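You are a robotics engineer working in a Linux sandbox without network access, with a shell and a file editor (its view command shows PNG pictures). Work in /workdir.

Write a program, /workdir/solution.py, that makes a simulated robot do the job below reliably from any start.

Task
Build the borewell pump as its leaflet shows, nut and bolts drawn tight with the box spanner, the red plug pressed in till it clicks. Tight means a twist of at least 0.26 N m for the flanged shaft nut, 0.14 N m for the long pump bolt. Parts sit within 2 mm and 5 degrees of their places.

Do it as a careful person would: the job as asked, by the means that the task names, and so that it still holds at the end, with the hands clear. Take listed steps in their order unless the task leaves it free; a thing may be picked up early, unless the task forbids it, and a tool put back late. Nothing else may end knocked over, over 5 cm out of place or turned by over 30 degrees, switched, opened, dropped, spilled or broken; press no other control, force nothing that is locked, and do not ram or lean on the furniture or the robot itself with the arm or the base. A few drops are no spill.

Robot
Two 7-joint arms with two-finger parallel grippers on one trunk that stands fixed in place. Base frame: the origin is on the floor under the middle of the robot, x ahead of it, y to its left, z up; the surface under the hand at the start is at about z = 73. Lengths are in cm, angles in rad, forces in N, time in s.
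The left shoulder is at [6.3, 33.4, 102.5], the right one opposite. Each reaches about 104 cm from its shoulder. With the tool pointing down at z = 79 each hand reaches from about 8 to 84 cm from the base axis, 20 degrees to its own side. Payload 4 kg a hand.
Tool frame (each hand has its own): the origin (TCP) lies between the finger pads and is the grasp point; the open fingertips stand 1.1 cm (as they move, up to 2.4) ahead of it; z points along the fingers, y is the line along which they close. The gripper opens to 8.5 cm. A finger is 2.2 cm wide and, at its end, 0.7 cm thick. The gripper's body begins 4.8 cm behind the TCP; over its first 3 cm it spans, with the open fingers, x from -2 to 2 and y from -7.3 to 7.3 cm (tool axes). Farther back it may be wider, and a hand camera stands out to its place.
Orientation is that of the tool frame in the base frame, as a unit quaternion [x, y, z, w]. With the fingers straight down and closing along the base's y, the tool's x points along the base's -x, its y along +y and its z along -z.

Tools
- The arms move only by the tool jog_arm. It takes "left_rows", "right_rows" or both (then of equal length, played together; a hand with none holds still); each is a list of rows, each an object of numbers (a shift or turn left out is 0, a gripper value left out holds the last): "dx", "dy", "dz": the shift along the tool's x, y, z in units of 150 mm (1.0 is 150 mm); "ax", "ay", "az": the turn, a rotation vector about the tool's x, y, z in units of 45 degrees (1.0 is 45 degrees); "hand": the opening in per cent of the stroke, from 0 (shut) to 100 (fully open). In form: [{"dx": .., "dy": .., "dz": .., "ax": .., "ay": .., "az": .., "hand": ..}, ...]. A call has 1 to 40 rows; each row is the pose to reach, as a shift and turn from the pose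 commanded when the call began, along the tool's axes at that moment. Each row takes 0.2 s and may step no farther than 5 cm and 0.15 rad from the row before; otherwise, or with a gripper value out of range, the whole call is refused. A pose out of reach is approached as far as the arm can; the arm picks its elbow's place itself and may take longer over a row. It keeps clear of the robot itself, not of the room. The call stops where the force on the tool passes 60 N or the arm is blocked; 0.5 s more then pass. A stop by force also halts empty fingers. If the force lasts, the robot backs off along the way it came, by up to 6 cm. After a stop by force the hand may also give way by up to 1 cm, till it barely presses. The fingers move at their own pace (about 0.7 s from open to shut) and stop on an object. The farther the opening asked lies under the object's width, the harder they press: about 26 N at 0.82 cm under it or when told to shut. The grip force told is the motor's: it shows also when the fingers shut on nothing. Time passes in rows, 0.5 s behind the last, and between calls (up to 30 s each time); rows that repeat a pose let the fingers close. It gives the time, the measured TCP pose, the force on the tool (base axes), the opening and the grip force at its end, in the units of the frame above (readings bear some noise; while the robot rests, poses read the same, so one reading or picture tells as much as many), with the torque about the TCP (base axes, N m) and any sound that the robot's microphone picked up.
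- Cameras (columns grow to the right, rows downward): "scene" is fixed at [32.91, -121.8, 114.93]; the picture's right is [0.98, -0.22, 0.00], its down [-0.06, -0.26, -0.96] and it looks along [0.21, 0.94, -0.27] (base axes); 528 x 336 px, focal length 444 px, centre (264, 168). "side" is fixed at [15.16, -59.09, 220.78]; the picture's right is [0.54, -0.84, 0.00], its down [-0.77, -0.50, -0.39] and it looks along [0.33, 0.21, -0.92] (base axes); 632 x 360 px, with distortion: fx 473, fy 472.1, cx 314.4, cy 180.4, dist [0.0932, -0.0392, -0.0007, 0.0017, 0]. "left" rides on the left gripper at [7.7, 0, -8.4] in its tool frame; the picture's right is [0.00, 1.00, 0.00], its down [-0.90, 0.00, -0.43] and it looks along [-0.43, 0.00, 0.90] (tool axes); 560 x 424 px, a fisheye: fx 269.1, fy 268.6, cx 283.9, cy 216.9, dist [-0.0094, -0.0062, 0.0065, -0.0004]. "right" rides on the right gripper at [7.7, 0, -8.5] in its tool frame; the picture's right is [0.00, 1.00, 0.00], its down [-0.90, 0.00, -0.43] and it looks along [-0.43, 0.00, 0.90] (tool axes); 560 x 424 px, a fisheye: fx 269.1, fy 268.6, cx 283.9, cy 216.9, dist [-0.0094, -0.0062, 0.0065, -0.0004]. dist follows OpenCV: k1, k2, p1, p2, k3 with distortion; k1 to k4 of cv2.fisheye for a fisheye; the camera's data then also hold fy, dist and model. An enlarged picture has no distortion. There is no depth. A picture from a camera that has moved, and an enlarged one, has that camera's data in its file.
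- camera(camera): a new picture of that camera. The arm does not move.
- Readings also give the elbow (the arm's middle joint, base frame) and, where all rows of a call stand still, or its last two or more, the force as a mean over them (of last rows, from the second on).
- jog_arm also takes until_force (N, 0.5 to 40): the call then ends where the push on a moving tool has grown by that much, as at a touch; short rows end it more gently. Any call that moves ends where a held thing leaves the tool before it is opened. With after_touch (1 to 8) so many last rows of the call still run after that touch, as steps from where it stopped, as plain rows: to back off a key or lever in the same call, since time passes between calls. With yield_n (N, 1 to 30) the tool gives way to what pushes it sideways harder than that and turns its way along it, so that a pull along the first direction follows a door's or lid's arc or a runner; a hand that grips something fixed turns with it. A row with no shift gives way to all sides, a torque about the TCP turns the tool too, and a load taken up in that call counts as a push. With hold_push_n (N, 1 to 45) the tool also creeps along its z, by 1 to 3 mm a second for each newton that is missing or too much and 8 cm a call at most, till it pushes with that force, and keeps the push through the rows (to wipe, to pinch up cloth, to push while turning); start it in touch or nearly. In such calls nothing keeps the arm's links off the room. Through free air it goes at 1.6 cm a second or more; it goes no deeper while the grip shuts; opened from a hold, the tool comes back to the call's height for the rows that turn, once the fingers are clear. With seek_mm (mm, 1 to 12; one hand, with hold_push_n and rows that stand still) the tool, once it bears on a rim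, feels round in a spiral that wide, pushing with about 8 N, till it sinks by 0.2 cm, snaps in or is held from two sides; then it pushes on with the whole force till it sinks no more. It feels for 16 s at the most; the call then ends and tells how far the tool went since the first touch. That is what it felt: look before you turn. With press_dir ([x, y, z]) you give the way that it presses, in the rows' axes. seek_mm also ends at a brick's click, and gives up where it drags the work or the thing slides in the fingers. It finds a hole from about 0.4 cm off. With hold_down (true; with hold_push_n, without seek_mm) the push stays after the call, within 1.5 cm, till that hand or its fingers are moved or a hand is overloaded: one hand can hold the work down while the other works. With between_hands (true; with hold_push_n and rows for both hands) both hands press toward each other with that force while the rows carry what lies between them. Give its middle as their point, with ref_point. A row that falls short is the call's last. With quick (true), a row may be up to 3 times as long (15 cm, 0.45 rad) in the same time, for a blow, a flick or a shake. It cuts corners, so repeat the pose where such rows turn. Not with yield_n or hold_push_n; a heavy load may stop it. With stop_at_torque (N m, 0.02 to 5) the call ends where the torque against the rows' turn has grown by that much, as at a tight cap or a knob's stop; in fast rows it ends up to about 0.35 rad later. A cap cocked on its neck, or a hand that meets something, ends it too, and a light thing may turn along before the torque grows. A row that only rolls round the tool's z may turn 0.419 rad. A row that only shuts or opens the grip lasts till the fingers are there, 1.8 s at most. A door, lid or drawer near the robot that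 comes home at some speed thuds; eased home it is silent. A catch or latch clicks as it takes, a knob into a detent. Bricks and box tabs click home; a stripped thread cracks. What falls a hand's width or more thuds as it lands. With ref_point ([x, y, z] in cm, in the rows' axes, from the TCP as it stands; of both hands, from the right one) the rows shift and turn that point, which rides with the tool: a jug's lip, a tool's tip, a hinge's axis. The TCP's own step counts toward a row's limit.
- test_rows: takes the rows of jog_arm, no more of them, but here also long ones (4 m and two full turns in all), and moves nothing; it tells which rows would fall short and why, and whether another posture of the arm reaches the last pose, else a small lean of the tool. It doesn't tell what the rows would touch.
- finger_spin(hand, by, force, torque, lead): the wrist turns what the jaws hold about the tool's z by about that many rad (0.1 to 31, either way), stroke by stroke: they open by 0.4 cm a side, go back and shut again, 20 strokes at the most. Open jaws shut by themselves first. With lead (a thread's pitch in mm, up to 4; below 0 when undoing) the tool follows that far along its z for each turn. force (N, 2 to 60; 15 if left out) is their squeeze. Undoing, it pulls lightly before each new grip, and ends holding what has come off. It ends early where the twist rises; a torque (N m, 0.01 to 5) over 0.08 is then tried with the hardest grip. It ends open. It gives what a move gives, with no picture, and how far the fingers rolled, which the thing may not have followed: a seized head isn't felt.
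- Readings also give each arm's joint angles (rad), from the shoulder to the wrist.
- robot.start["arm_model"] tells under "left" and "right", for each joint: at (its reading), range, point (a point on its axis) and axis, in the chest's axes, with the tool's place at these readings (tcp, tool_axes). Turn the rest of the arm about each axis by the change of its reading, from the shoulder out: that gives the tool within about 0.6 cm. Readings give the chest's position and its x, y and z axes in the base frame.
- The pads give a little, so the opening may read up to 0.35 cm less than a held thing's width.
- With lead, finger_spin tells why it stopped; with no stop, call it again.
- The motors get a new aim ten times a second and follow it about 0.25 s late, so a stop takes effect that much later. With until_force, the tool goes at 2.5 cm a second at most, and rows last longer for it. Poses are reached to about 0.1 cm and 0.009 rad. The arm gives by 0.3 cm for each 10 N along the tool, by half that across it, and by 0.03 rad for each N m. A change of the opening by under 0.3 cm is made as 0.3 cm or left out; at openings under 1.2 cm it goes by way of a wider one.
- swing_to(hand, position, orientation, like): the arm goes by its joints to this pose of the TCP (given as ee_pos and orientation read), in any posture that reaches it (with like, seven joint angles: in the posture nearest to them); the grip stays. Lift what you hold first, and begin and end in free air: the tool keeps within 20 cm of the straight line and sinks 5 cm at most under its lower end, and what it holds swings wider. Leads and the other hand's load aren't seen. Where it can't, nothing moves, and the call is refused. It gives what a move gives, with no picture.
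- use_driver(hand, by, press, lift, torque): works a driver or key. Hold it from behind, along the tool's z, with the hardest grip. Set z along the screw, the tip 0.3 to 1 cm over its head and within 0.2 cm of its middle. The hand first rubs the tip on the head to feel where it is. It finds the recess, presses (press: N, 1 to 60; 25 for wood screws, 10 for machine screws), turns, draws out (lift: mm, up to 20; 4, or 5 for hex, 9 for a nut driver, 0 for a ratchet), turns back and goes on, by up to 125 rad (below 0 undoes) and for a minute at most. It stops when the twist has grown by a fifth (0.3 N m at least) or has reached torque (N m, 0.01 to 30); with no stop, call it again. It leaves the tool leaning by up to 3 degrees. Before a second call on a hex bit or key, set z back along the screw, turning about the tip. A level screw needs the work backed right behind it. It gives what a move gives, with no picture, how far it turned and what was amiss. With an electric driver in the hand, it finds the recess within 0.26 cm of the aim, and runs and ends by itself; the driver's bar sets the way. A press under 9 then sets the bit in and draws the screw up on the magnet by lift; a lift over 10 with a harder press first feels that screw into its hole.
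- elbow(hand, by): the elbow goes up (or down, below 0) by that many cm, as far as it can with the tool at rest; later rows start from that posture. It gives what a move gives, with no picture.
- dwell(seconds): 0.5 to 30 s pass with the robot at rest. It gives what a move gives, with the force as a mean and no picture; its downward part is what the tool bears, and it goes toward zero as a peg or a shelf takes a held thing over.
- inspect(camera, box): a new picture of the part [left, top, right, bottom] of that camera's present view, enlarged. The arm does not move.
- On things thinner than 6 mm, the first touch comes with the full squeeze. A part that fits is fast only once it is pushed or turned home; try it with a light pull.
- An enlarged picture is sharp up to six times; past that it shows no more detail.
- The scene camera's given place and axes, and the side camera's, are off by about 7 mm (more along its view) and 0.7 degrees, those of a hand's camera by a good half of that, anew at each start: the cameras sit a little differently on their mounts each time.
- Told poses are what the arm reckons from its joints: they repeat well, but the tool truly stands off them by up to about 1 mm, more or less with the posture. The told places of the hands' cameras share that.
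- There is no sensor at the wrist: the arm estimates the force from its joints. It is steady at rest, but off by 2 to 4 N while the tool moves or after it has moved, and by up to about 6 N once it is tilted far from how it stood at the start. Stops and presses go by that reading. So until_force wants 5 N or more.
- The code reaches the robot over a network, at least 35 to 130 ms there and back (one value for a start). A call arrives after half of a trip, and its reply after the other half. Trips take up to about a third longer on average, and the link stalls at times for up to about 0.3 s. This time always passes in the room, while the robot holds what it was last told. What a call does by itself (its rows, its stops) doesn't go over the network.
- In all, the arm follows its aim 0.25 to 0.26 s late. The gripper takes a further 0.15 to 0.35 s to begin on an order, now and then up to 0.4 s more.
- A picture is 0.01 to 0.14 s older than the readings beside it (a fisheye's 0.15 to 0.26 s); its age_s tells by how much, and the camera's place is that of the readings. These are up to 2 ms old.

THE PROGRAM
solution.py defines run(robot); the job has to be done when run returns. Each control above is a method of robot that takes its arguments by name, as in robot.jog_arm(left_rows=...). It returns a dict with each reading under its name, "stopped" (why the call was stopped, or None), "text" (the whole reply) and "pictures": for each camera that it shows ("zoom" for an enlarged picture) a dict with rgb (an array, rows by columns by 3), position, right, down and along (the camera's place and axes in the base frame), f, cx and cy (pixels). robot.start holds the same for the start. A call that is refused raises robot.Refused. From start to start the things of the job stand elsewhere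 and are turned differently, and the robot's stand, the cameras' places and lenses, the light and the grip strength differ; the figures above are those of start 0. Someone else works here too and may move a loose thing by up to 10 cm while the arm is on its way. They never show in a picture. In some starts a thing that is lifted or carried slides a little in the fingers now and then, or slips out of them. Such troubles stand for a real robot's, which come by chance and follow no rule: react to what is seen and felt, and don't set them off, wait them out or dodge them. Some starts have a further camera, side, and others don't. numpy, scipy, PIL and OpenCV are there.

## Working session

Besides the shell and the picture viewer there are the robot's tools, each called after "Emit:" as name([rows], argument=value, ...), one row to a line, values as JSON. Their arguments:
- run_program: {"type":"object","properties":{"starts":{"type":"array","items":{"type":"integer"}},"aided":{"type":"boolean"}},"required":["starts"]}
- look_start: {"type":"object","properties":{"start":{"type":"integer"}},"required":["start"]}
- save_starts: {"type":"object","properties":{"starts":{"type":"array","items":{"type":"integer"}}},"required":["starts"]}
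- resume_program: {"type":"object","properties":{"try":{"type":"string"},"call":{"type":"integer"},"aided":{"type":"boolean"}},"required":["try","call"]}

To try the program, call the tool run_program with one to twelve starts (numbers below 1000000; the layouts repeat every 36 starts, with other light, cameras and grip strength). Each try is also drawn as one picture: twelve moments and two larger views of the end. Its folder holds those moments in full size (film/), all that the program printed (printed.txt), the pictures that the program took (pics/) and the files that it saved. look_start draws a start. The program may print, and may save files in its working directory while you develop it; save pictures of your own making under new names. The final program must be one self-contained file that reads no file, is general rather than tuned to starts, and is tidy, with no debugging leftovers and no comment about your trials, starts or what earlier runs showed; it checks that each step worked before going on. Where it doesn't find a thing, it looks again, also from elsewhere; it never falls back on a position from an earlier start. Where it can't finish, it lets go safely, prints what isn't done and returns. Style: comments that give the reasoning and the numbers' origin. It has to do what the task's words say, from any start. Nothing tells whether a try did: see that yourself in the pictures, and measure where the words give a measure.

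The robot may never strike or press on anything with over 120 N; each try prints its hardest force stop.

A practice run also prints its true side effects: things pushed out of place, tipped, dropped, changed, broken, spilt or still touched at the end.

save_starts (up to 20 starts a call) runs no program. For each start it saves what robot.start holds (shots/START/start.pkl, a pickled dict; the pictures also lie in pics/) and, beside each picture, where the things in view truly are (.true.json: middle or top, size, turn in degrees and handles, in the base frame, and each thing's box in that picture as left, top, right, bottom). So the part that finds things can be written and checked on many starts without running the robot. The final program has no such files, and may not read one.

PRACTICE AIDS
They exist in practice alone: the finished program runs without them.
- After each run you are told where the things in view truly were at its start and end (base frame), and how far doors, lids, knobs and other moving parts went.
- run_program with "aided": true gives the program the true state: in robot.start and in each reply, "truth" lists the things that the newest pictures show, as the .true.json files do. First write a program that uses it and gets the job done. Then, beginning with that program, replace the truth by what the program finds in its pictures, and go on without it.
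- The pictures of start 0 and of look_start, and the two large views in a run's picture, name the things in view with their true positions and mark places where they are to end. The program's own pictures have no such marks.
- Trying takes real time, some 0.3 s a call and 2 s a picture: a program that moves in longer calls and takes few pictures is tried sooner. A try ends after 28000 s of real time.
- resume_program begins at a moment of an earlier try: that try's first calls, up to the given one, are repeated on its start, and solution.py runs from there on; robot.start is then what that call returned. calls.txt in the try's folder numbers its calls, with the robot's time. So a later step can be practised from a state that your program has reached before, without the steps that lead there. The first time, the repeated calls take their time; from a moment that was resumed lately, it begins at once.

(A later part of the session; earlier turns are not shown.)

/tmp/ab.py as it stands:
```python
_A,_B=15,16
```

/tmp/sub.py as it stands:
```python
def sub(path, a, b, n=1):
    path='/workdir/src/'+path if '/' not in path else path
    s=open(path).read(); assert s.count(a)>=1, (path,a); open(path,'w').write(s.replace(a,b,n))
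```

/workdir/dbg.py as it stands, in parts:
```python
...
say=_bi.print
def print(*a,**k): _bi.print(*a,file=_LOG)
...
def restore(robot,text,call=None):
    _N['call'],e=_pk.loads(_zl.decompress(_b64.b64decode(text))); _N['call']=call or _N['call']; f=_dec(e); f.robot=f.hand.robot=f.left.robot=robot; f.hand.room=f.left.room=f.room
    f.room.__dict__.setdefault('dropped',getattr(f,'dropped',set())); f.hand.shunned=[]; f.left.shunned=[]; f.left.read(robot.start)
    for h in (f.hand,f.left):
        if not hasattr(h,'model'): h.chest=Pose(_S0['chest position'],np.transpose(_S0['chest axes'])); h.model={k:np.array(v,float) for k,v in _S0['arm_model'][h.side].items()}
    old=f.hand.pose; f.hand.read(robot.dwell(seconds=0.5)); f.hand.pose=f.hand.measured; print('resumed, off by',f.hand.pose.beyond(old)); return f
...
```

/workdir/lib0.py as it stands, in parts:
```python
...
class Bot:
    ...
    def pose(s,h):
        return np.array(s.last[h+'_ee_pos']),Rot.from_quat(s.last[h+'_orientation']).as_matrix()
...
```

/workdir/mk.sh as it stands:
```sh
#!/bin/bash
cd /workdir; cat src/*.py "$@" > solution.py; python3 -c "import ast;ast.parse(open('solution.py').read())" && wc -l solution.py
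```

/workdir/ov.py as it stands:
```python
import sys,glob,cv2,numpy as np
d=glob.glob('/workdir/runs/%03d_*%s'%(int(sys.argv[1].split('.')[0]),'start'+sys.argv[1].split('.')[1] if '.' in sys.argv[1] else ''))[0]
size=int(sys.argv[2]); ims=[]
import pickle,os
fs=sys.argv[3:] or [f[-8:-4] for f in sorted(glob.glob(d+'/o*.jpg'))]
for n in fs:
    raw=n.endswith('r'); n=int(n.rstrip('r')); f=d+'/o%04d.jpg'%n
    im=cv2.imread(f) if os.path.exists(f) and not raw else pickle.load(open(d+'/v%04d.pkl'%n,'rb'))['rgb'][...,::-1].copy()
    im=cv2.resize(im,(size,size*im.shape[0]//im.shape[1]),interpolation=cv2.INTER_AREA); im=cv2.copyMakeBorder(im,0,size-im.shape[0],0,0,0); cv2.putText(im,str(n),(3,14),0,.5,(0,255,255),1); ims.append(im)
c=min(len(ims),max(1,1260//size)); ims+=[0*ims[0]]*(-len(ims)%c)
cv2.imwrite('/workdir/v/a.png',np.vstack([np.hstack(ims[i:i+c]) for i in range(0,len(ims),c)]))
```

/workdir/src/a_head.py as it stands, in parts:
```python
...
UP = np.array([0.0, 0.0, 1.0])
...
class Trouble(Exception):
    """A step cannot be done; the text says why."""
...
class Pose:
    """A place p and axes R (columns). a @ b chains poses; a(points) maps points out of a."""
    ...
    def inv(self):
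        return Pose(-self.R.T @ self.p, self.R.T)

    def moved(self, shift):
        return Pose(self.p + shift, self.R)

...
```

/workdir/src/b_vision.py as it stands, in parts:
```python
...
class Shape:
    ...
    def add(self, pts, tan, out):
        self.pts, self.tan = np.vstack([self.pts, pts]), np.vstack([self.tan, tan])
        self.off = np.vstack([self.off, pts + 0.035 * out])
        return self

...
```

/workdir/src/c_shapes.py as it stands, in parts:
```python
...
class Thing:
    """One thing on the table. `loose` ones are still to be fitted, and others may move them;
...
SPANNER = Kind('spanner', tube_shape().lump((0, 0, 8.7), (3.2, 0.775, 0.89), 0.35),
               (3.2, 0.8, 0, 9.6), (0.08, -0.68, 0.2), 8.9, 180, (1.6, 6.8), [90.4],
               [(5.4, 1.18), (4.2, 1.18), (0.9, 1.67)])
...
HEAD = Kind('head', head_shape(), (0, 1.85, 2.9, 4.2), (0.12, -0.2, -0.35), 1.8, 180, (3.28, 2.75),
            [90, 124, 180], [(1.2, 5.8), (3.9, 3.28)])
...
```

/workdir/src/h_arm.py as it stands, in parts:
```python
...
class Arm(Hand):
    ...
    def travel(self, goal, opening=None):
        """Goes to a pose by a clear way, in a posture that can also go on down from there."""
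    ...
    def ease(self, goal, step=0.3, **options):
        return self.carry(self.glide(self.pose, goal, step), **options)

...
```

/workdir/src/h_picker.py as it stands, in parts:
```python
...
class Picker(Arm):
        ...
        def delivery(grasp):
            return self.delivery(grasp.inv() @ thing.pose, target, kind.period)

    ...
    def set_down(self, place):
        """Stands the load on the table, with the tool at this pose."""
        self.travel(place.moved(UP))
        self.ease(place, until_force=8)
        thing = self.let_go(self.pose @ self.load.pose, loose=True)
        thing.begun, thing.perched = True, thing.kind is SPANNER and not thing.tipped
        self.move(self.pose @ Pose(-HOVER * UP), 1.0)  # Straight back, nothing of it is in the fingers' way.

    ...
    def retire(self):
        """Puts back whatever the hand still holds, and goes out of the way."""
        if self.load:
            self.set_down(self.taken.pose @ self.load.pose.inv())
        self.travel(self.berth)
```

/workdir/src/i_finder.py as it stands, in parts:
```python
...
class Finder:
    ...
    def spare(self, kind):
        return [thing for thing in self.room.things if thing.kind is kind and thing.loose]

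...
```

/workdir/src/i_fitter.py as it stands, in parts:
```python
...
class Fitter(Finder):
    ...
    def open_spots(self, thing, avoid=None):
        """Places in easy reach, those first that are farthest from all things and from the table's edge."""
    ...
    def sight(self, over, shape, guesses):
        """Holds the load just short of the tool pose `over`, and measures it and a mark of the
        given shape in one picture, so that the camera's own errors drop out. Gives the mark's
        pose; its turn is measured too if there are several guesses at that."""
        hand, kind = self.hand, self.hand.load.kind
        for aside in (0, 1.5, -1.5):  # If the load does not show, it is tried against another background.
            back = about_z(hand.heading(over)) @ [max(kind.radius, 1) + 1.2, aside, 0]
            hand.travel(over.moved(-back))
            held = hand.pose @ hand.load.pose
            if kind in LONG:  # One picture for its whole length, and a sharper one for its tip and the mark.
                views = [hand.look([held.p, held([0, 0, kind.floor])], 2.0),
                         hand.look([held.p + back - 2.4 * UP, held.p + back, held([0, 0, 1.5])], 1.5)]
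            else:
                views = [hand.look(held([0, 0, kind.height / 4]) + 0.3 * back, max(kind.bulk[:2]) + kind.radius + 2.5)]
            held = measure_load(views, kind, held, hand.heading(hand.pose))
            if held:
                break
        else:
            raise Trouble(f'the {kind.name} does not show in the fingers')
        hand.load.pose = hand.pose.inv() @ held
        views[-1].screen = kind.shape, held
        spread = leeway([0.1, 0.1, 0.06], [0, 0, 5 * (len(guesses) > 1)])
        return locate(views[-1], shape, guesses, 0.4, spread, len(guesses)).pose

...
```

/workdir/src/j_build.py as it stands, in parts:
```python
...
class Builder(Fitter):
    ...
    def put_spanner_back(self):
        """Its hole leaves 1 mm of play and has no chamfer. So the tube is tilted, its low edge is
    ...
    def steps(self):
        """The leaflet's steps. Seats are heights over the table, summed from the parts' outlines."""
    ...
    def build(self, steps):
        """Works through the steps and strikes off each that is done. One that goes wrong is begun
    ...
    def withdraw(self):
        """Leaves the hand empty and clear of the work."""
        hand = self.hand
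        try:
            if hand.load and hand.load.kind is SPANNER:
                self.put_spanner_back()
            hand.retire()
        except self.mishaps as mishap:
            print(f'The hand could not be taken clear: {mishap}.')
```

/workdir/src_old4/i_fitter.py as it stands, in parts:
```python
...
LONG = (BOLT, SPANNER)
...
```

```bash
cd /workdir; cp -r src src_old11; python3 - <<'EOF'
from sub import sub
sub('i_fitter.py', """            held = hand.pose @ hand.load.pose
            if kind in LONG:  # One picture""", """            held = meant = hand.pose @ hand.load.pose
            if kind in LONG:  # One picture""")
sub('i_fitter.py', """        else:
            raise Trouble(f'the {kind.name} does not show in the fingers')
        hand.load.pose = hand.pose.inv() @ held
""", """        else:
            if kind not in LONG:  # It may have swung far round; on the table it can be studied and taken anew.
                self.room.dropped.add(kind)
                hand.set_down(hand.delivery(hand.load.pose, Pose(self.open_spots(hand.taken)[0]), 0))
            raise Trouble(f'the {kind.name} does not show in the fingers')
        hand.load.pose = hand.pose.inv() @ held
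        sunk = meant(kind.points)[:, 2].min() - held(kind.points)[:, 2].min()
        if sunk > 0.2:  # It is raised by as much as it has slid, or it would graze the work on its way across.
            hand.ease(hand.pose.moved(sunk * UP))
""")
sub('h_picker.py', """        self.travel(place.moved(UP))
""", """        self.travel(place.moved(2.5 * UP))
""")
sub('j_build.py', """        try:
            if hand.load and hand.load.kind is SPANNER:
                self.put_spanner_back()
            hand.retire()
        except self.mishaps as mishap:
            print(f'The hand could not be taken clear: {mishap}.')
""", """        for _ in range(2):  # If the load is lost on the way, the hand still has to go.
            try:
                if hand.load and hand.load.kind is SPANNER:
                    self.put_spanner_back()
                return hand.retire()
            except self.mishaps as mishap:
                print(f'While the hand was being taken clear: {mishap}.')
""")
EOF
cat rs.sh ex14.py ex17.py; cat src/g_room.py | head -60
```

```text
#!/bin/bash
# rs.sh RUN CALL extra.py : builds a solution that resumes from that checkpoint
cd /workdir; d=$(ls -d runs/$(printf %03d ${1%%.*})_*$( [[ $1 == *.* ]] && echo start${1##*.}) | head -1)
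echo "_CK='$(cat $d/ck$2.txt)'" > /tmp/ck.py; ./mk.sh dbg.py /tmp/ck.py $3; echo $d

@guarded
def run(robot):
    f=restore(robot,_CK); f.hand.load=None
    f.build(f.steps()[_A:_B]); f.withdraw(); say('DONE')

@guarded
def run(robot):
    f=restore(robot,_CK)
    f.build(f.steps()[_A:_B]); f.withdraw(); say('DONE')


# ---------------------------------------------------------------- keeping clear of things

def skin(low, high, gap):
    """Points on the faces of a box."""
    ticks = [np.linspace(a, b, int((b - a) / gap) + 2) for a, b in zip(low, high)]
    grid = np.stack(np.meshgrid(*ticks), -1).reshape(-1, 3)
    return grid[((grid == low) | (grid == high)).any(1)]


def hand_skin(opening):
    """Points on the hand, in the tool frame: finger, links and palm, then cameras and wrist."""
    h, tip = opening / 2, fingertip(opening)
    crank = 0.58 - math.asin((h - 0.56) / 5.715)  # The outer link runs from the finger's heel to a crank.
    link = np.linspace((0, h + 2.57, tip - 5.3), (0, 3.06 + 3.17 * math.cos(crank), -9 + 3.17 * math.sin(crank)), 6)
    half = np.vstack([skin((-1.1, h, tip - 0.7), (1.1, h + 0.7, tip), 0.4),
                      skin((-1.1, h, tip - 3.8), (1.1, h + 1.3, tip - 0.7), 0.6),
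                      skin((-1.4, h, tip - 5.5), (1.4, h + 3.2, tip - 3.8), 0.8),
                      *[skin(joint - (1.1, 1.8, 0.8), joint + (1.1, 0.8, 0.8), 1.2) for joint in link],
                      skin((-2, 0, -10), (2, 4.3, -4.8), 1.0), skin((-6, 0, -12.5), (-3.5, 2.5, -7.8), 1.3),
                      skin((3.5, 0, -12.8), (10.5, 1.9, -7.6), 1.3), skin((3.5, 0, -17.5), (8.7, 5.2, -12.8), 1.3)])
    wrist = [outline((0, 0, 4.8)) - z * UP for z in np.arange(9.5, WRIST + 5, 1.3)]
    return np.vstack([half, half * [1, -1, 1], *wrist])


def grasp_skin(width):
    """Points on the hand both as it comes down round a thing of this width and as it holds it."""
    return np.vstack([hand_skin(width + GAPE), hand_skin(width)])


GAPE = 1.6  # The jaws come down this much wider than the thing.
FIST = hand_skin(0)
RUN_UP = 0.5  # A push begins this far from the part.


def pushes(kind):
    """Tool poses from which the shut fingertips push a part, standing at the origin, along x.
    They keep a flat side ahead and may lean over the part; the straightest come first."""
    pads = FIST[:, 2] > fingertip(0) - 3.7
    leans = itertools.product((0, -12, 15, -25, 30, -38, 40, -48, 48, 55),
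                              (0, -10, 10, -20, 20, -33, 33, -45, 45, -52, 52))
    for fore, side in sorted(leans, key=np.linalg.norm):
        for quarter in range(4):
            R = spin([0, fore * DEG, 0]) @ spin([side * DEG, 0, 0]) @ hand_axes(quarter * 90 * DEG, 0)
            pose = Pose([0, 0, 0.3 - (FIST @ R[2]).min()], R)  # The hand stays 3 mm over the table.
            pose = pose.moved(-pose([0, 0, (1.0 - pose.p[2]) / R[2, 2]]) * [1, 1, 0])  # Centred 1 cm up.
            x, y, z = pose(FIST).T
            if pads[z.argmin()]:
                touch = x[pads & (z < kind.height + 0.3)].max() + kind.radius  # The part's middle as it is pushed.
                if (np.hypot(x - touch - RUN_UP / 2, y) > kind.radius + RUN_UP)[~pads & (z < kind.height + 0.3)].all():
                    yield pose.moved([-touch - RUN_UP, 0, 0])


class Room:
    """The things on the table. All of them stand on it, so a map of heights tells what is free."""
    CORNER, CELLS = np.array([-10.0, -130.0]), (1100, 750)

    def __init__(self):
        self.table = 73.0  # As told; the base's measured place replaces it.
```

```bash
cd /workdir; cat > ex18.py <<'EOF'

@guarded
def run(robot):
    f=restore(robot,_CK,648)
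    th=f.spare(HEAD)[0]; f.room.things.remove(th); th.pose=Pose([57.97,-64.95,f.room.table]); f.hand.taken=th
    f.hand.load=Thing(HEAD,Pose(np.array(_P),np.array(_R))); f.hand.held=f.hand.width
    f.build(f.steps()[17:19]); f.withdraw(); say('DONE')
EOF
python3 - <<'EOF'
import pickle,numpy as np
n,p,R,gp,gR=pickle.load(open('/workdir/runs/070_start83/f0642_HEAD.pkl','rb'))
tp,tR=pickle.load(open('/workdir/runs/070_start83/v0642.pkl','rb'))['tool']
open('/tmp/ab.py','w').write('_P=%r\n_R=%r\n'%((tR.T@(p-tp)).tolist(),(tR.T@R).tolist()))
EOF
./rs.sh 70.83 570 "/tmp/ab.py ex18.py"
```

```text
2344 solution.py
runs/070_start83
```

Emit:
resume_program(try="070_start83", call=648)

```text
start 83: the program ran to its end; ended at 2229 s after 184 calls; force stops 0; side effects: none; picture: runs/071_start83/film.png
truly, at the start (base frame, cm): fibre thrust washer middle [63.7, -3.8, 74.7], turned -90.0 degrees; black stage impeller middle [63.0, 10.7, 74.0], turned -70.0 degrees; cream diffuser bowl middle [58.8, -36.6, 74.2], turned 176.0 degrees; black stage impeller middle [30.8, 1.5, 74.0], turned 109.0 degrees; cream diffuser bowl middle [67.6, -33.9, 74.2], turned 147.0 degrees; black stage impeller middle [31.4, -23.8, 74.0], turned -104.0 degrees; cream diffuser bowl middle [40.3, -47.6, 74.2], turned 71.0 degrees; black stage impeller middle [51.7, -3.7, 74.0], turned 105.0 degrees; cream diffuser bowl middle [54.3, -53.6, 74.2], turned 19.0 degrees; grey valve body middle [68.9, -17.1, 74.9], turned 90.0 degrees; blue valve poppet middle [63.0, 18.0, 74.3], turned -8.0 degrees; brass discharge head middle [57.9, -71.0, 75.1], turned -13.0 degrees; flanged shaft nut middle [63.7, -8.5, 74.7], turned -90.0 degrees; long pump bolt middle [71.8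, 4.5, 81.7], turned -90.0 degrees; long pump bolt middle [72.2, 0.4, 81.7], turned -90.0 degrees; red dust plug middle [49.4, -35.1, 73.9], turned -129.0 degrees
truly, at the end (base frame, cm): fibre thrust washer middle [57.4, -25.1, 77.4], turned -78.0 degrees; black stage impeller middle [57.5, -25.0, 84.6], turned -93.0 degrees; cream diffuser bowl middle [57.5, -25.0, 82.8], turned -176.0 degrees; black stage impeller middle [57.5, -25.0, 80.6], turned 87.0 degrees; cream diffuser bowl middle [57.5, -25.0, 84.8], turned 148.0 degrees; black stage impeller middle [57.5, -25.0, 78.6], turned -152.0 degrees; cream diffuser bowl middle [57.5, -25.0, 78.8], turned 101.0 degrees; black stage impeller middle [57.5, -25.0, 82.6], turned 88.0 degrees; cream diffuser bowl middle [57.5, -25.0, 80.8], turned 49.0 degrees; grey valve body middle [57.5, -25.0, 87.5], turned 87.0 degrees; blue valve poppet middle [57.5, -24.9, 89.6], turned -31.0 degrees; brass discharge head middle [57.5, -25.0, 91.2], turned 90.0 degrees; flanged shaft nut middle [57.5, -25.0, 87.3], turned -136.0 degrees; long pump bolt middle [71.8, 4.5, 81.7], turned -90.0 degrees; long pump bolt middle [57.5, -21.0, 84.2], turned -62.0 degrees; red dust plug middle [49.4, -35.1, 73.9], turned -129.0 degrees
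DONE
```

```bash
cd /workdir; cut -c1-170 runs/071_start83/log.txt | head -90
```

```text
resumed, off by [ 5.053  6.907  2.501  0.009 -0.005  0.531]
  #653 held HEAD 0.31 d [ 0.12 -0.29  0.17 -3.4  -1.61 -7.  ] sd [0.02 0.02 0.03 0.27 0.3  0.16]
  #657 held HEAD 0.32 d [ 0.03 -0.1   0.22 -0.52 -0.23 -4.65] sd [0.02 0.02 0.03 0.28 0.29 0.15]
  #661 held HEAD 0.33 d [ 0.06 -0.04  0.14  1.38 -0.7   4.4 ] sd [0.02 0.02 0.03 0.27 0.28 0.14]
  #663 t1567 jog_arm {} | stopped in row 31 (right hand): the held thing left the tool; the commanded pose is now the measured one F [1.8, -0.9, -0.7] T [0.27, 0.06, 0.19
SLIP the head keeps slipping out of the fingers [ 55.21 -67.17  81.5 ]
   plan head cost 0.5 lean 30 turn 91
  #669 examine HEAD 0.13 d [ -0.43  -0.5   -0.     0.     0.   -29.93] sd [0.01 0.01 0.05 0.   0.   0.12]
   study head 93:0.39:101 93:0.36:62 90:0.22:-76 89:0.22:-84 126:0.16:-170
  #673,677 study head 0.39 tilt 93 mid [ 59.18 -66.32  76.38] low 0.51
   push right head [ 61.28  -66.313  76.568] [3.5 0.  0. ] [ 0.208  0.    -0.978] True -12
   OFF [ 0.168 -0.042  2.252 -0.013 -0.001  0.005] [-0.787  0.853 -0.199  1.517  0.045  0.609  0.639] ['time_s: 1621.8', 'left_ee_pos: [46.14, 51.0, 104.02]'] ['chest pos
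   OFF [-0.18  -0.04  -2.24   0.01   0.002 -0.001] [-0.798  0.824 -0.208  1.504  0.038  0.66   0.642] ['time_s: 1623.2', 'left_ee_pos: [46.21, 50.91, 104.03]'] ['chest po
   OFF [ 0.808 -0.572  2.252 -0.02  -0.027 -0.002] [-0.792  0.857 -0.202  1.513  0.04   0.585  0.644] ['time_s: 1626.0', 'left_ee_pos: [46.17, 50.97, 104.03]'] ['chest po
   OFF [-0.69   0.52  -2.23   0.022  0.024  0.   ] [-0.798  0.826 -0.208  1.503  0.033  0.656  0.642] ['time_s: 1627.5', 'left_ee_pos: [46.22, 50.91, 104.03]'] ['chest po
   OFF [ 0.528 -0.432  2.222 -0.016 -0.019 -0.002] [-0.792  0.857 -0.199  1.515  0.037  0.592  0.646] ['time_s: 1630.2', 'left_ee_pos: [46.14, 50.99, 104.03]'] ['chest po
   OFF [-0.43   0.36  -2.33   0.018  0.016 -0.   ] [-0.798  0.826 -0.206  1.504  0.031  0.654  0.644] ['time_s: 1631.7', 'left_ee_pos: [46.22, 50.92, 104.02]'] ['chest po
   OFF [ 0.658 -0.502  2.252 -0.022 -0.013 -0.   ] [-0.792  0.859 -0.208  1.51   0.065  0.597  0.621] ['time_s: 1634.3', 'left_ee_pos: [46.15, 50.96, 104.03]'] ['chest po
   OFF [-0.64   0.4   -2.21   0.018  0.018 -0.   ] [-0.799  0.826 -0.216  1.501  0.056  0.663  0.623] ['time_s: 1635.7', 'left_ee_pos: [46.21, 50.92, 104.03]'] ['chest po
   study head 90:0.42:144 89:0.42:124 90:0.40:103 90:0.34:43 123:0.17:-157
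  #693,697 study head 0.42 tilt 90 mid [ 59.37 -67.61  75.55] low -0.32
   turn right head tilt 90 -> 30 lean -5 -> 55 head -180 turn 90 at [ 56.012 -67.022] drop 0.0
   TEST [-0.66  0.88 -0.46  1.2   0.58  1.13  1.65] ould fall short: row 26, 27, 28, 29, 30, 31, 32, 33, 34, 35, 36, 37 (row 26: joint 7 at its end (1 is at the shoulder)
   swung [-0.25  0.49  0.49  1.22 -0.28  1.42 -2.36] off 0.01
   missed 2.4 [0. 0. 0.]
   TEST [-0.4   0.9   0.45  1.22 -0.47  1.05 -2.23] right hand would fall short: row 30, 31, 32, 33, 34, 35, 36, 37 (row 30: joint 7 at its end (1 is at the shoulder); sh
   swung [-0.58  0.49 -0.09  1.26 -0.36  1.2   1.17] off 0.04
   study head 91:0.43:158 89:0.41:132 89:0.42:119 89:0.39:98 126:0.15:-178
  #720,724 study head 0.43 tilt 91 mid [ 58.65 -68.64  75.23] low -0.63
   push right head [ 56.551 -68.643  75.885] [3.5 0.  0. ] [ 0.208  0.    -0.978] True -12
   OFF [ 0.6   -0.416  3.702 -0.015 -0.023  0.005] [-0.632  0.84   0.15   1.471 -0.407  0.693  1.025] ['time_s: 1778.2', 'left_ee_pos: [46.11, 51.02, 104.02]'] ['chest po
   OFF [-0.52   0.35  -3.63   0.014  0.024 -0.001] [-0.607  0.831  0.187  1.468 -0.415  0.737  1.023] ['time_s: 1779.8', 'left_ee_pos: [46.21, 50.9, 104.06]'] ['chest pos
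   OFF [ 0.56  -0.386  3.622 -0.014 -0.027 -0.001] [-0.627  0.838  0.159  1.478 -0.422  0.686  1.031] ['time_s: 1782.8', 'left_ee_pos: [46.1, 51.03, 103.99]'] ['chest pos
   OFF [-0.45   0.31  -3.62   0.012  0.026 -0.003] [-0.614  0.831  0.175  1.47  -0.403  0.728  1.004] ['time_s: 1784.3', 'left_ee_pos: [46.2, 50.91, 104.02]'] ['chest pos
   OFF [ 0.85  -0.506  3.542 -0.013 -0.037  0.005] [-0.628  0.841  0.162  1.477 -0.443  0.684  1.056] ['time_s: 1787.2', 'left_ee_pos: [46.11, 51.04, 104.01]'] ['chest po
   OFF [-0.64   0.39  -3.54   0.016  0.036 -0.002] [-0.611  0.834  0.185  1.461 -0.417  0.742  1.021] ['time_s: 1788.7', 'left_ee_pos: [46.21, 50.9, 104.04]'] ['chest pos
   OFF [ 1.02  -0.806  3.512 -0.022 -0.041 -0.004] [-0.634  0.841  0.15   1.478 -0.429  0.667  1.04 ] ['time_s: 1791.7', 'left_ee_pos: [46.14, 51.0, 104.02]'] ['chest pos
   OFF [-0.92   0.74  -3.53   0.022  0.042 -0.002] [-0.614  0.831  0.173  1.468 -0.401  0.731  1.004] ['time_s: 1793.1', 'left_ee_pos: [46.21, 50.92, 104.02]'] ['chest po
   study head 91:0.32:19 89:0.31:7 90:0.28:-19 90:0.27:-29 125:0.19:-128
  #740,744 study head 0.32 tilt 91 mid [ 59.5  -69.94  75.14] low -0.71
   stock [('head', 53.6, -69.2), ('plug', 49.4, -35.0)]
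   plan head cost 0.0 lean 30 turn 61
  #776 examine HEAD 0.76 d [ 0.06 -0.   -0.09  0.    0.    3.62] sd [0.   0.   0.02 0.   0.   0.07]
   study head 0:0.75:706 0:0.55:385 0:0.54:374 0:0.53:366 179:0.33:45
  #780,784 study head 0.75 tilt 0 mid [ 53.68 -69.19  75.02] low -0.05
   plan head cost 0.0 lean 30 turn 61
  #792 held HEAD 0.81 d [ 0.02 -0.   -0.13  0.47 -0.11 -0.3 ] sd [0.01 0.01 0.02 0.17 0.2  0.09]
  #792 sight pump 0.50 d [-0.    0.13  0.02  0.    0.    0.  ] sd [0.01 0.01 0.03 0.   0.   0.  ]
   short 0.00 [-0.3  0.3 -5.2]
  #799 check pump 0.49 d [-0.03  0.08  0.13  0.    0.    0.  ] sd [0.01 0.02 0.03 0.   0.   0.  ]
  #799 check HEAD 0.73 d [-0.02  0.07 -0.11 -0.09 -0.1   0.19] sd [0.01 0.01 0.02 0.13 0.15 0.09]
== discharge head at call 799 t 1966
   plan bolt cost 2.0 lean -20 turn 150
  #803 examine BOLT 0.65 d [-0.09 -0.07 -0.05  0.13  0.22 36.24] sd [0.14 0.01 0.05 0.05 0.5  0.74]
   plan bolt cost 1.9 lean -20 turn 140
  #811 held BOLT 0.58 d [ 0.16 -0.12  0.13 -1.16 -1.69 -3.68] sd [0.02 0.01 0.05 0.13 0.15 1.94]
  #813 sight EYE 0.70 d [0.01 0.16 0.01 0.   0.   0.  ] sd [0.01 0.01 0.05 0.   0.   0.  ]
   short 0.02 [ 0.8 -0.5  2.1]
  #821 examine BOLT 0.59 d [0.12 0.03 0.05 0.48 0.48 2.59] sd [0.02 0.05 0.05 0.2  0.07 0.59]
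  #824 examine BOLT 0.62 d [ 0.03  0.12  0.04  0.33 -0.11 -0.14] sd [0.04 0.11 0.05 0.39 0.14 0.62]
  #826 t2090 finger_spin {'hand': 'right', 'by': 31, 'lead': 1.0, 'torque': 0.05} | fingers rolled: 16.93 strokes: 6 F [0.9, -0.3, 0.2] T [-0.01, 0.2, 0.12] w 1.6
   z [ 57.46 -21.01  94.55]
  #828 t2162 finger_spin {'hand': 'right', 'by': 31, 'lead': 1.0, 'torque': 0.05} | fingers rolled: 15.708 strokes: 6 F [3.0, 1.0, -2.3] T [-0.03, 0.53, 0.01] w 1.56
   z [ 57.46 -21.    94.3 ]
  #830 t2224 finger_spin {'hand': 'right', 'by': 31, 'lead': 1.0, 'torque': 0.05} | fingers rolled: 9.652 strokes: 6 stopped: the twist at the wrist rose to the torque as
   z [ 57.48 -20.97  94.11]
== first bolt at call 830 t 2224
```

```bash
cd /workdir; python3 ov.py 71.83 400 669 673 677 693 720 740
```

```text
(no output)
```

View /workdir/v/a.png

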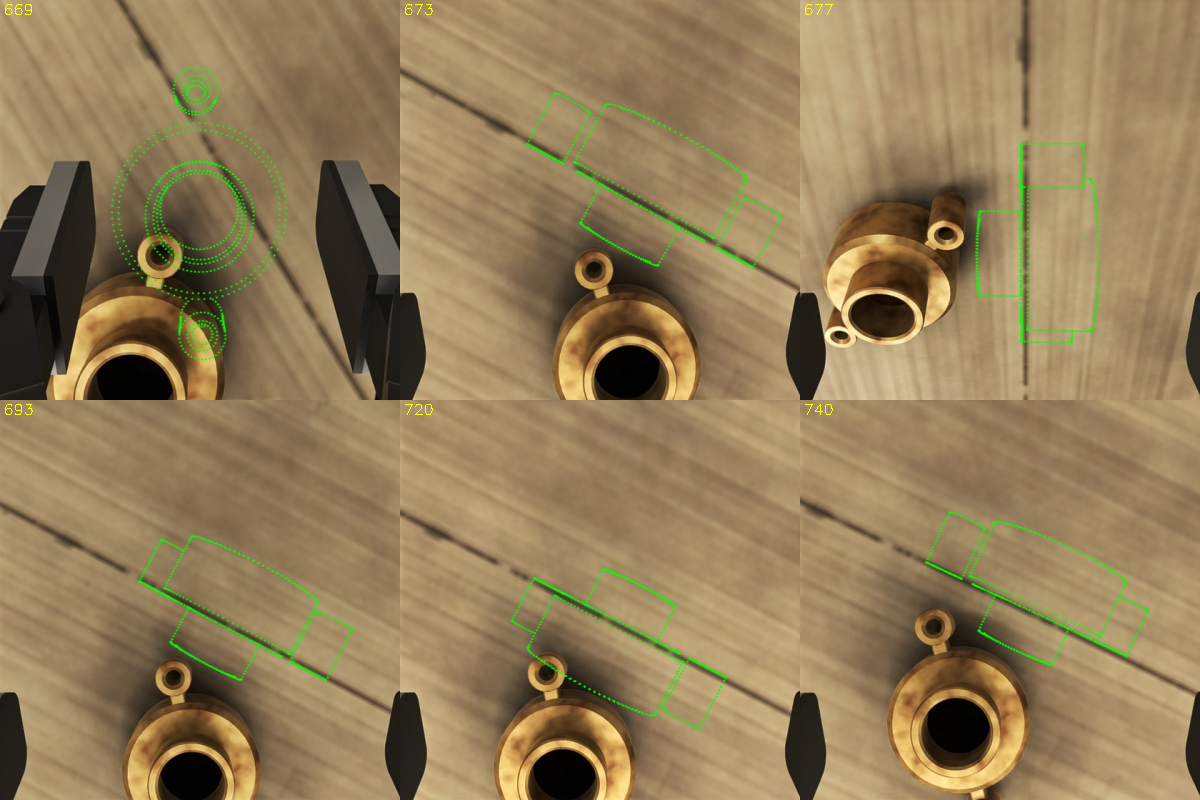

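```bash
cd /workdir; sed -n 95,321p src/b_vision.py; cat t16.py
```

```text
                z = np.linspace(z0, z1, int(np.clip((z1 - z0) / self.gap, 4, 60)))[1:-1]
                for side in (-1, 1):
                    radial = level(math.atan2(out[1], out[0]) + side * math.acos(r / np.linalg.norm(out)))
                    pts.append(np.r_[at, 0] + r * radial + np.outer(z, UP))
                    tan.append(np.tile(UP, (len(z), 1)))
                    off.append(pts[-1] + 0.035 * radial)
        for corners in self.lumps:
            rays = (corners - eye) @ swing_onto(UP, unit(corners.mean(0) - eye))
            rim = corners[cv2.convexHull(np.float32(rays[:, :2] / rays[:, 2:]), returnPoints=False).ravel()]
            for a, b in zip(rim, np.roll(rim, 1, axis=0)):
                pts.append(np.linspace(a, b, int(np.linalg.norm(b - a) / self.gap) + 2)[1:-1])
                tan.append(np.tile(unit(b - a), (len(pts[-1]), 1)))
                off.append(pts[-1])
        seen = ~self.hides(np.vstack(off), eye)
        return np.vstack(pts)[seen], np.vstack(tan)[seen]

    def hides(self, pts, eye):
        steps = np.r_[np.arange(0.05, 2.5, 0.07), np.arange(2.5, 15, 0.25)].astype(np.float32)
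        x, y, z = (pts.T.astype(np.float32)[..., None]
                   + unit(eye - pts).T.astype(np.float32)[..., None] * steps)
        hidden = np.zeros(len(pts), bool)
        for grid, low, at in self.solids:
            col = np.minimum(np.hypot(x - at[0], y - at[1]) * 100 + 0.5, grid.shape[1] - 1)
            row = np.clip((z - low) * 100 + 0.5, 0, grid.shape[0] - 1)
            hidden |= grid[row.astype(np.int32), col.astype(np.int32)].any(1)
        for low, high in self.boxes:
            hidden |= crosses_box(pts, eye, low, high)
        return hidden


def hex_corners(flats, z, at=(0, 0), phase=0.0):
    a = phase + np.arange(6) * math.pi / 3
    r = flats / math.sqrt(3)
    return np.c_[at[0] + r * np.cos(a), at[1] + r * np.sin(a), z + 0 * a]


def crosses_box(pts, eye, low, high):
    d = eye - pts
    d = np.where(np.abs(d) < 1e-9, 1e-9, d)
    a, b = (low - pts) / d, (high - pts) / d
    return np.maximum(np.minimum(a, b).max(1), 0) < np.minimum(np.maximum(a, b).min(1), 1)


def gripper_boxes(opening):
    """Boxes in the tool frame round the pads, their links and the body, which block the view."""
    h, tip = opening / 2, fingertip(opening)
    boxes = [((-2, -7.5, -15), (2, 7.5, -4.7))]
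    for half, y0, y1, z0, z1 in ((1.17, h - 0.05, h + 1.4, tip - 3.9, tip + 0.07),
                                 (2.0, min(h, 0.5 * h + 0.3), h + 3.4, -4.8, tip - 3.7)):
        boxes += [((-half, y0, z0), (half, y1, z1)), ((-half, -y1, z0), (half, -y0, z1))]
    return np.array(boxes, float)


class View:
    """One picture of a hand camera. `fix` is how the camera truly sits against its told pose."""

    def __init__(self, picture, fix=None, tool=None, opening=8.5):
        self.rgb = np.asarray(picture['rgb'])
        axes = np.column_stack([picture['right'], picture['down'], picture['along']])
        self.told = Pose(picture['position'], Rotation.from_matrix(axes).as_matrix())
        self.cam = self.told if fix is None else self.told @ fix
        self.f = np.array([picture['f'], picture.get('fy', picture['f'])], float)
        # The told centre counts from the corner of the first pixel, arrays from its middle.
        self.centre = np.array([picture['cx'], picture['cy']], float) - 0.5
        self.dist = picture['dist'] if picture.get('model') == 'fisheye' else None
        self.tool, self.opening, self.screen = tool, opening, None  # A screen is a shape and pose in the way.
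        self.size = np.array(self.rgb.shape[1::-1])
        self.soft, self.fields = {}, {}

    def project(self, pts, cam=None):
        x = (cam or self.cam).inv()(pts)
        if self.dist is None:
            return x[..., :2] / np.maximum(x[..., 2:], 0.1) * self.f + self.centre
        r = np.hypot(x[..., 0], x[..., 1]) + 1e-9
        t = np.arctan2(r, x[..., 2])
        t = t * (1 + sum(k * t ** (2 * i + 2) for i, k in enumerate(self.dist)))
        return x[..., :2] * (t / r)[..., None] * self.f + self.centre

    def scale(self, point):
        """Pixels per cm at a point."""
        d = self.cam.inv()(point)
        return self.f[0] / max(d[2] if self.dist is None else np.linalg.norm(d), 1.0)

    def shows(self, pts):
        uv = self.project(pts)
        seen = ((uv > 4) & (uv < self.size - 5)).all(1)
        if self.tool is not None:
            back = self.tool.inv()
            for low, high in gripper_boxes(self.opening):
                seen &= ~crosses_box(back(pts), back(self.cam.p), low, high)
        if self.screen is not None:
            shape, pose = self.screen
            seen &= ~shape.hides(pose.inv()(pts), pose.inv()(self.cam.p))
        return seen

    def smooth(self, blur):
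        if blur not in self.soft:
            self.soft[blur] = cv2.GaussianBlur(self.rgb.astype(np.float32), (0, 0), blur) + DARK
        return self.soft[blur]

    def edge_points(self, shape, pose):
        pts, tan = shape.edges(pose.inv()(self.cam.p))
        seen = self.shows(pose(pts))
        return pts[seen], tan[seen]

    def normals(self, pose, pts, tan):
        uv = self.project(pose(pts))
        along = unit(self.project(pose(pts + 0.01 * tan)) - uv)
        return uv, np.c_[-along[:, 1], along[:, 0]]

    def slopes(self, pose, pts):
        """How the pixels of a thing's points move as its pose is nudged (points x 2 x 6)."""
        world = pose(pts)
        shift = np.stack([self.project(world + 0.01 * e) - self.project(world) for e in np.eye(3)], -1) * 100
        return np.dstack([shift, np.cross((world - pose.p)[:, None], shift)])

    def contrast(self, uv, normal, offsets, blur):
        """The colour step across each model edge at the given offsets from it, as a share of
        the brightness there, so that an edge counts the same in dim and in bright light."""
        along = np.c_[normal[:, 1], -normal[:, 0]]
        sides = []
        for side in (-0.6 * blur, 0.6 * blur):
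            at = uv[:, None] + normal[:, None] * (offsets + side)[:, None]
            sides.append(sum(cv2.remap(self.smooth(blur), np.float32(at + along[:, None] * slide * blur),
                                       None, cv2.INTER_LINEAR, borderMode=cv2.BORDER_REPLICATE)
                             for slide in (-1.5, 0, 1.5)))
        return np.linalg.norm((sides[1] - sides[0]) / sides[0].mean(1, keepdims=True), axis=2)

    def match(self, uv, normal, reach, blur):
        """For each model edge point the offset to the likeliest picture edge, and its weight."""
        step = max(0.5, reach / 10)
        offsets = np.arange(-round(reach / step) - 1, round(reach / step) + 2) * step
        c = self.contrast(uv, normal, offsets, blur)
        a, b, d = c[:, :-2], c[:, 1:-1], c[:, 2:]
        firm = b ** 2 / (b ** 2 + FAINT ** 2)
        merit = ((b >= a) & (b > d)) * firm * b ** 0.3 * np.exp(-(offsets[1:-1] / reach) ** 2 * 1.5)
        pick = np.arange(len(uv)), merit.argmax(1)
        between = 0.5 * (a - d)[pick] / np.minimum((a - 2 * b + d)[pick], -1e-9)
        return offsets[1:-1][pick[1]] + np.clip(between, -0.5, 0.5) * step, firm[pick] * (merit[pick] > 0)


def edge_field(image, blur):
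    """Per pixel a complex number: its size (0 to 1) tells how sure an edge is there, its angle is
    twice that of the edge's normal. A strong edge counts little more than a clear one."""
    gx, gy = (cv2.Sobel(np.log(image), cv2.CV_32F, *d) * (0.15 * blur) for d in ((1, 0), (0, 1)))
    size = np.sqrt((gx * gx + gy * gy).sum(2)) + 1e-9
    return ((gx + 1j * gy) ** 2).sum(2) / size / (size + 3 * FAINT)


def slide(view, shape, pose, span, spread):
    """Slides the shape's outline over the picture by up to `span` cm, in the two ways that its
    leeway makes likeliest; gives the best score and pose."""
    pts, tan = view.edge_points(shape, pose)
    if len(pts) < 15:
        return 0.0, pose
    keep = np.linspace(0, len(pts) - 1, min(len(pts), 260)).astype(int)
    uv, normal = view.normals(pose, pts[keep], tan[keep])
    slopes = view.slopes(pose, pts[keep]) @ spread
    ways = np.linalg.pinv(slopes.mean(0))
    ways /= np.linalg.norm(slopes @ ways, axis=1).max(0)  # Each moves the fastest point by one pixel.
    scale = view.scale(pose(pts.mean(0)))
    step = max(1.0, 0.035 * scale, span * scale / 30)
    blur = max(1.0, round(1.6 * step) / 2)
    if blur not in view.fields:
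        view.fields[blur] = np.pad(edge_field(view.smooth(blur), blur), 1)
    n = int(span * scale / step) + 1
    grid = np.stack(np.meshgrid(*[np.arange(-n, n + 1) * step] * 2)).reshape(2, -1)
    u, v = np.clip(np.rint(uv[..., None] + slopes @ ways @ grid + 1).astype(np.int32), 0,
                   view.size[:, None] + 1).swapaxes(0, 1)
    agree = (view.fields[blur][v, u] * ((normal @ [1, -1j]) ** 2)[:, None]).real
    score = np.maximum(agree, -0.1).mean(0)
    return score.max(), pose.nudged(spread @ ways @ grid[:, score.argmax()])


class Fit:
    """A fitted pose. `score` is the share of the model's visible edges that the picture shows;
    `cov` is the covariance of its shift and turn in the base axes."""

    def __init__(self, pose, score=0.0, cov=None):
        self.pose, self.score, self.cov = pose, score, cov


def leeway(shift, turn, axes=np.eye(3), pivot=(0, 0, 0)):
    """How far a pose may be off, in cm along and degrees about the given axes, as a 6 x 6 root
    of its covariance. 0 holds that freedom fast. It turns about a point `pivot` away from it."""
    spread = np.kron(np.eye(2), axes) * np.r_[np.ones(3) * shift, np.ones(3) * turn * DEG]
    spread[:3, 3:] = np.cross(pivot, spread[3:, 3:].T).T
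    return spread


def refine(views, shape, pose, spread, start=0.08):
    """Draws the shape's edges onto those of the pictures by weighted Gauss-Newton steps.
    `start` is the distance in cm from which edges are first drawn in."""
    total = np.zeros(6)
    for stage, reach_cm in enumerate((start, start * 0.7, 0.045, 0.03, 0.02, 0.02)):
        if stage % 2 == 0:
            seen = [view.edge_points(shape, pose) for view in views]
        rows, misses, weights, gates = [], [], [], []
        for view, (pts, tan) in zip(views, seen):
            if len(pts) < 15:
                continue
            reach = max(1.6, reach_cm * view.scale(pose(pts.mean(0))))
            uv, normal = view.normals(pose, pts, tan)
            miss, weight = view.match(uv, normal, reach, max(1.0, round(reach / 2.5) / 2))
            rows.append((normal[..., None] * view.slopes(pose, pts)).sum(1))
            misses.append(miss)
            weights.append(weight)
            gates.append(np.full(len(pts), reach / 2.5))
        if not rows:
            return Fit(pose)
        J, miss, weight, gate = np.vstack(rows) @ spread, *map(np.concatenate, (misses, weights, gates))
        step = np.zeros(6)
        for _ in range(4):
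            # Neighbouring points err together, so about ten count as one reading.
            w = weight / (1 + ((miss - J @ step) / gate) ** 2) / gate ** 2 / 10
            information = J.T @ (J * w[:, None]) + np.eye(6)
            step = np.linalg.solve(information, J.T @ (w * miss) - total)
        total += step
        pose = pose.nudged(spread @ step)
    score = (weight * np.exp(-((miss - J @ step) / (1.6 * gate)) ** 2)).mean()
    return Fit(pose, float(score), spread @ np.linalg.solve(information, spread.T))


def locate(view, shape, guesses, span, spread, keep=2):
    """The best fit near any of the guessed poses, each searched `span` cm around."""
    found = sorted((slide(view, shape, pose, span, spread) for pose in guesses), key=lambda pair: -pair[0])
    return max((refine([view], shape, pose, spread) for _, pose in found[:keep]), key=lambda fit: fit.score)
from dev import *
import builtins
K={k.name:k for k in globals().values() if isinstance(k,Kind)}
ims=[]
def RM(r):
    cks=sorted(int(os.path.basename(p)[2:-4]) for p in glob.glob(RD(r)+'/ck*.txt')); room=CK(r,cks[0] if cks[0]>50 else cks[1]).room; room.things=[t for t in room.things if not t.loose]; return room
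for a in sys.argv[1:]:
    r,n=a.split(':'); name,p,R,per,table,ns=pickle.load(open(RD(r)+'/s%04d.pkl'%int(n),'rb')); V=[VW(r,k) for k in ns]
    th=Thing(K[name],Pose(p,R),True,per); t=time.time(); room=RM(r); f=trace(V,th,room) if th.kind in LONG else attitude(V,th,table)
    print(a,'%.0fs %.2f tilt %.0f'%(time.time()-t,f.score,f.pose.tilt/DEG),f.pose([0,0,th.kind.height/2]))
    ims+=[cv2.resize(overlay(v,th.kind.shape,f.pose),(210,210),interpolation=cv2.INTER_AREA) for v in V]
tile(ims,6,'v/a.png')
```

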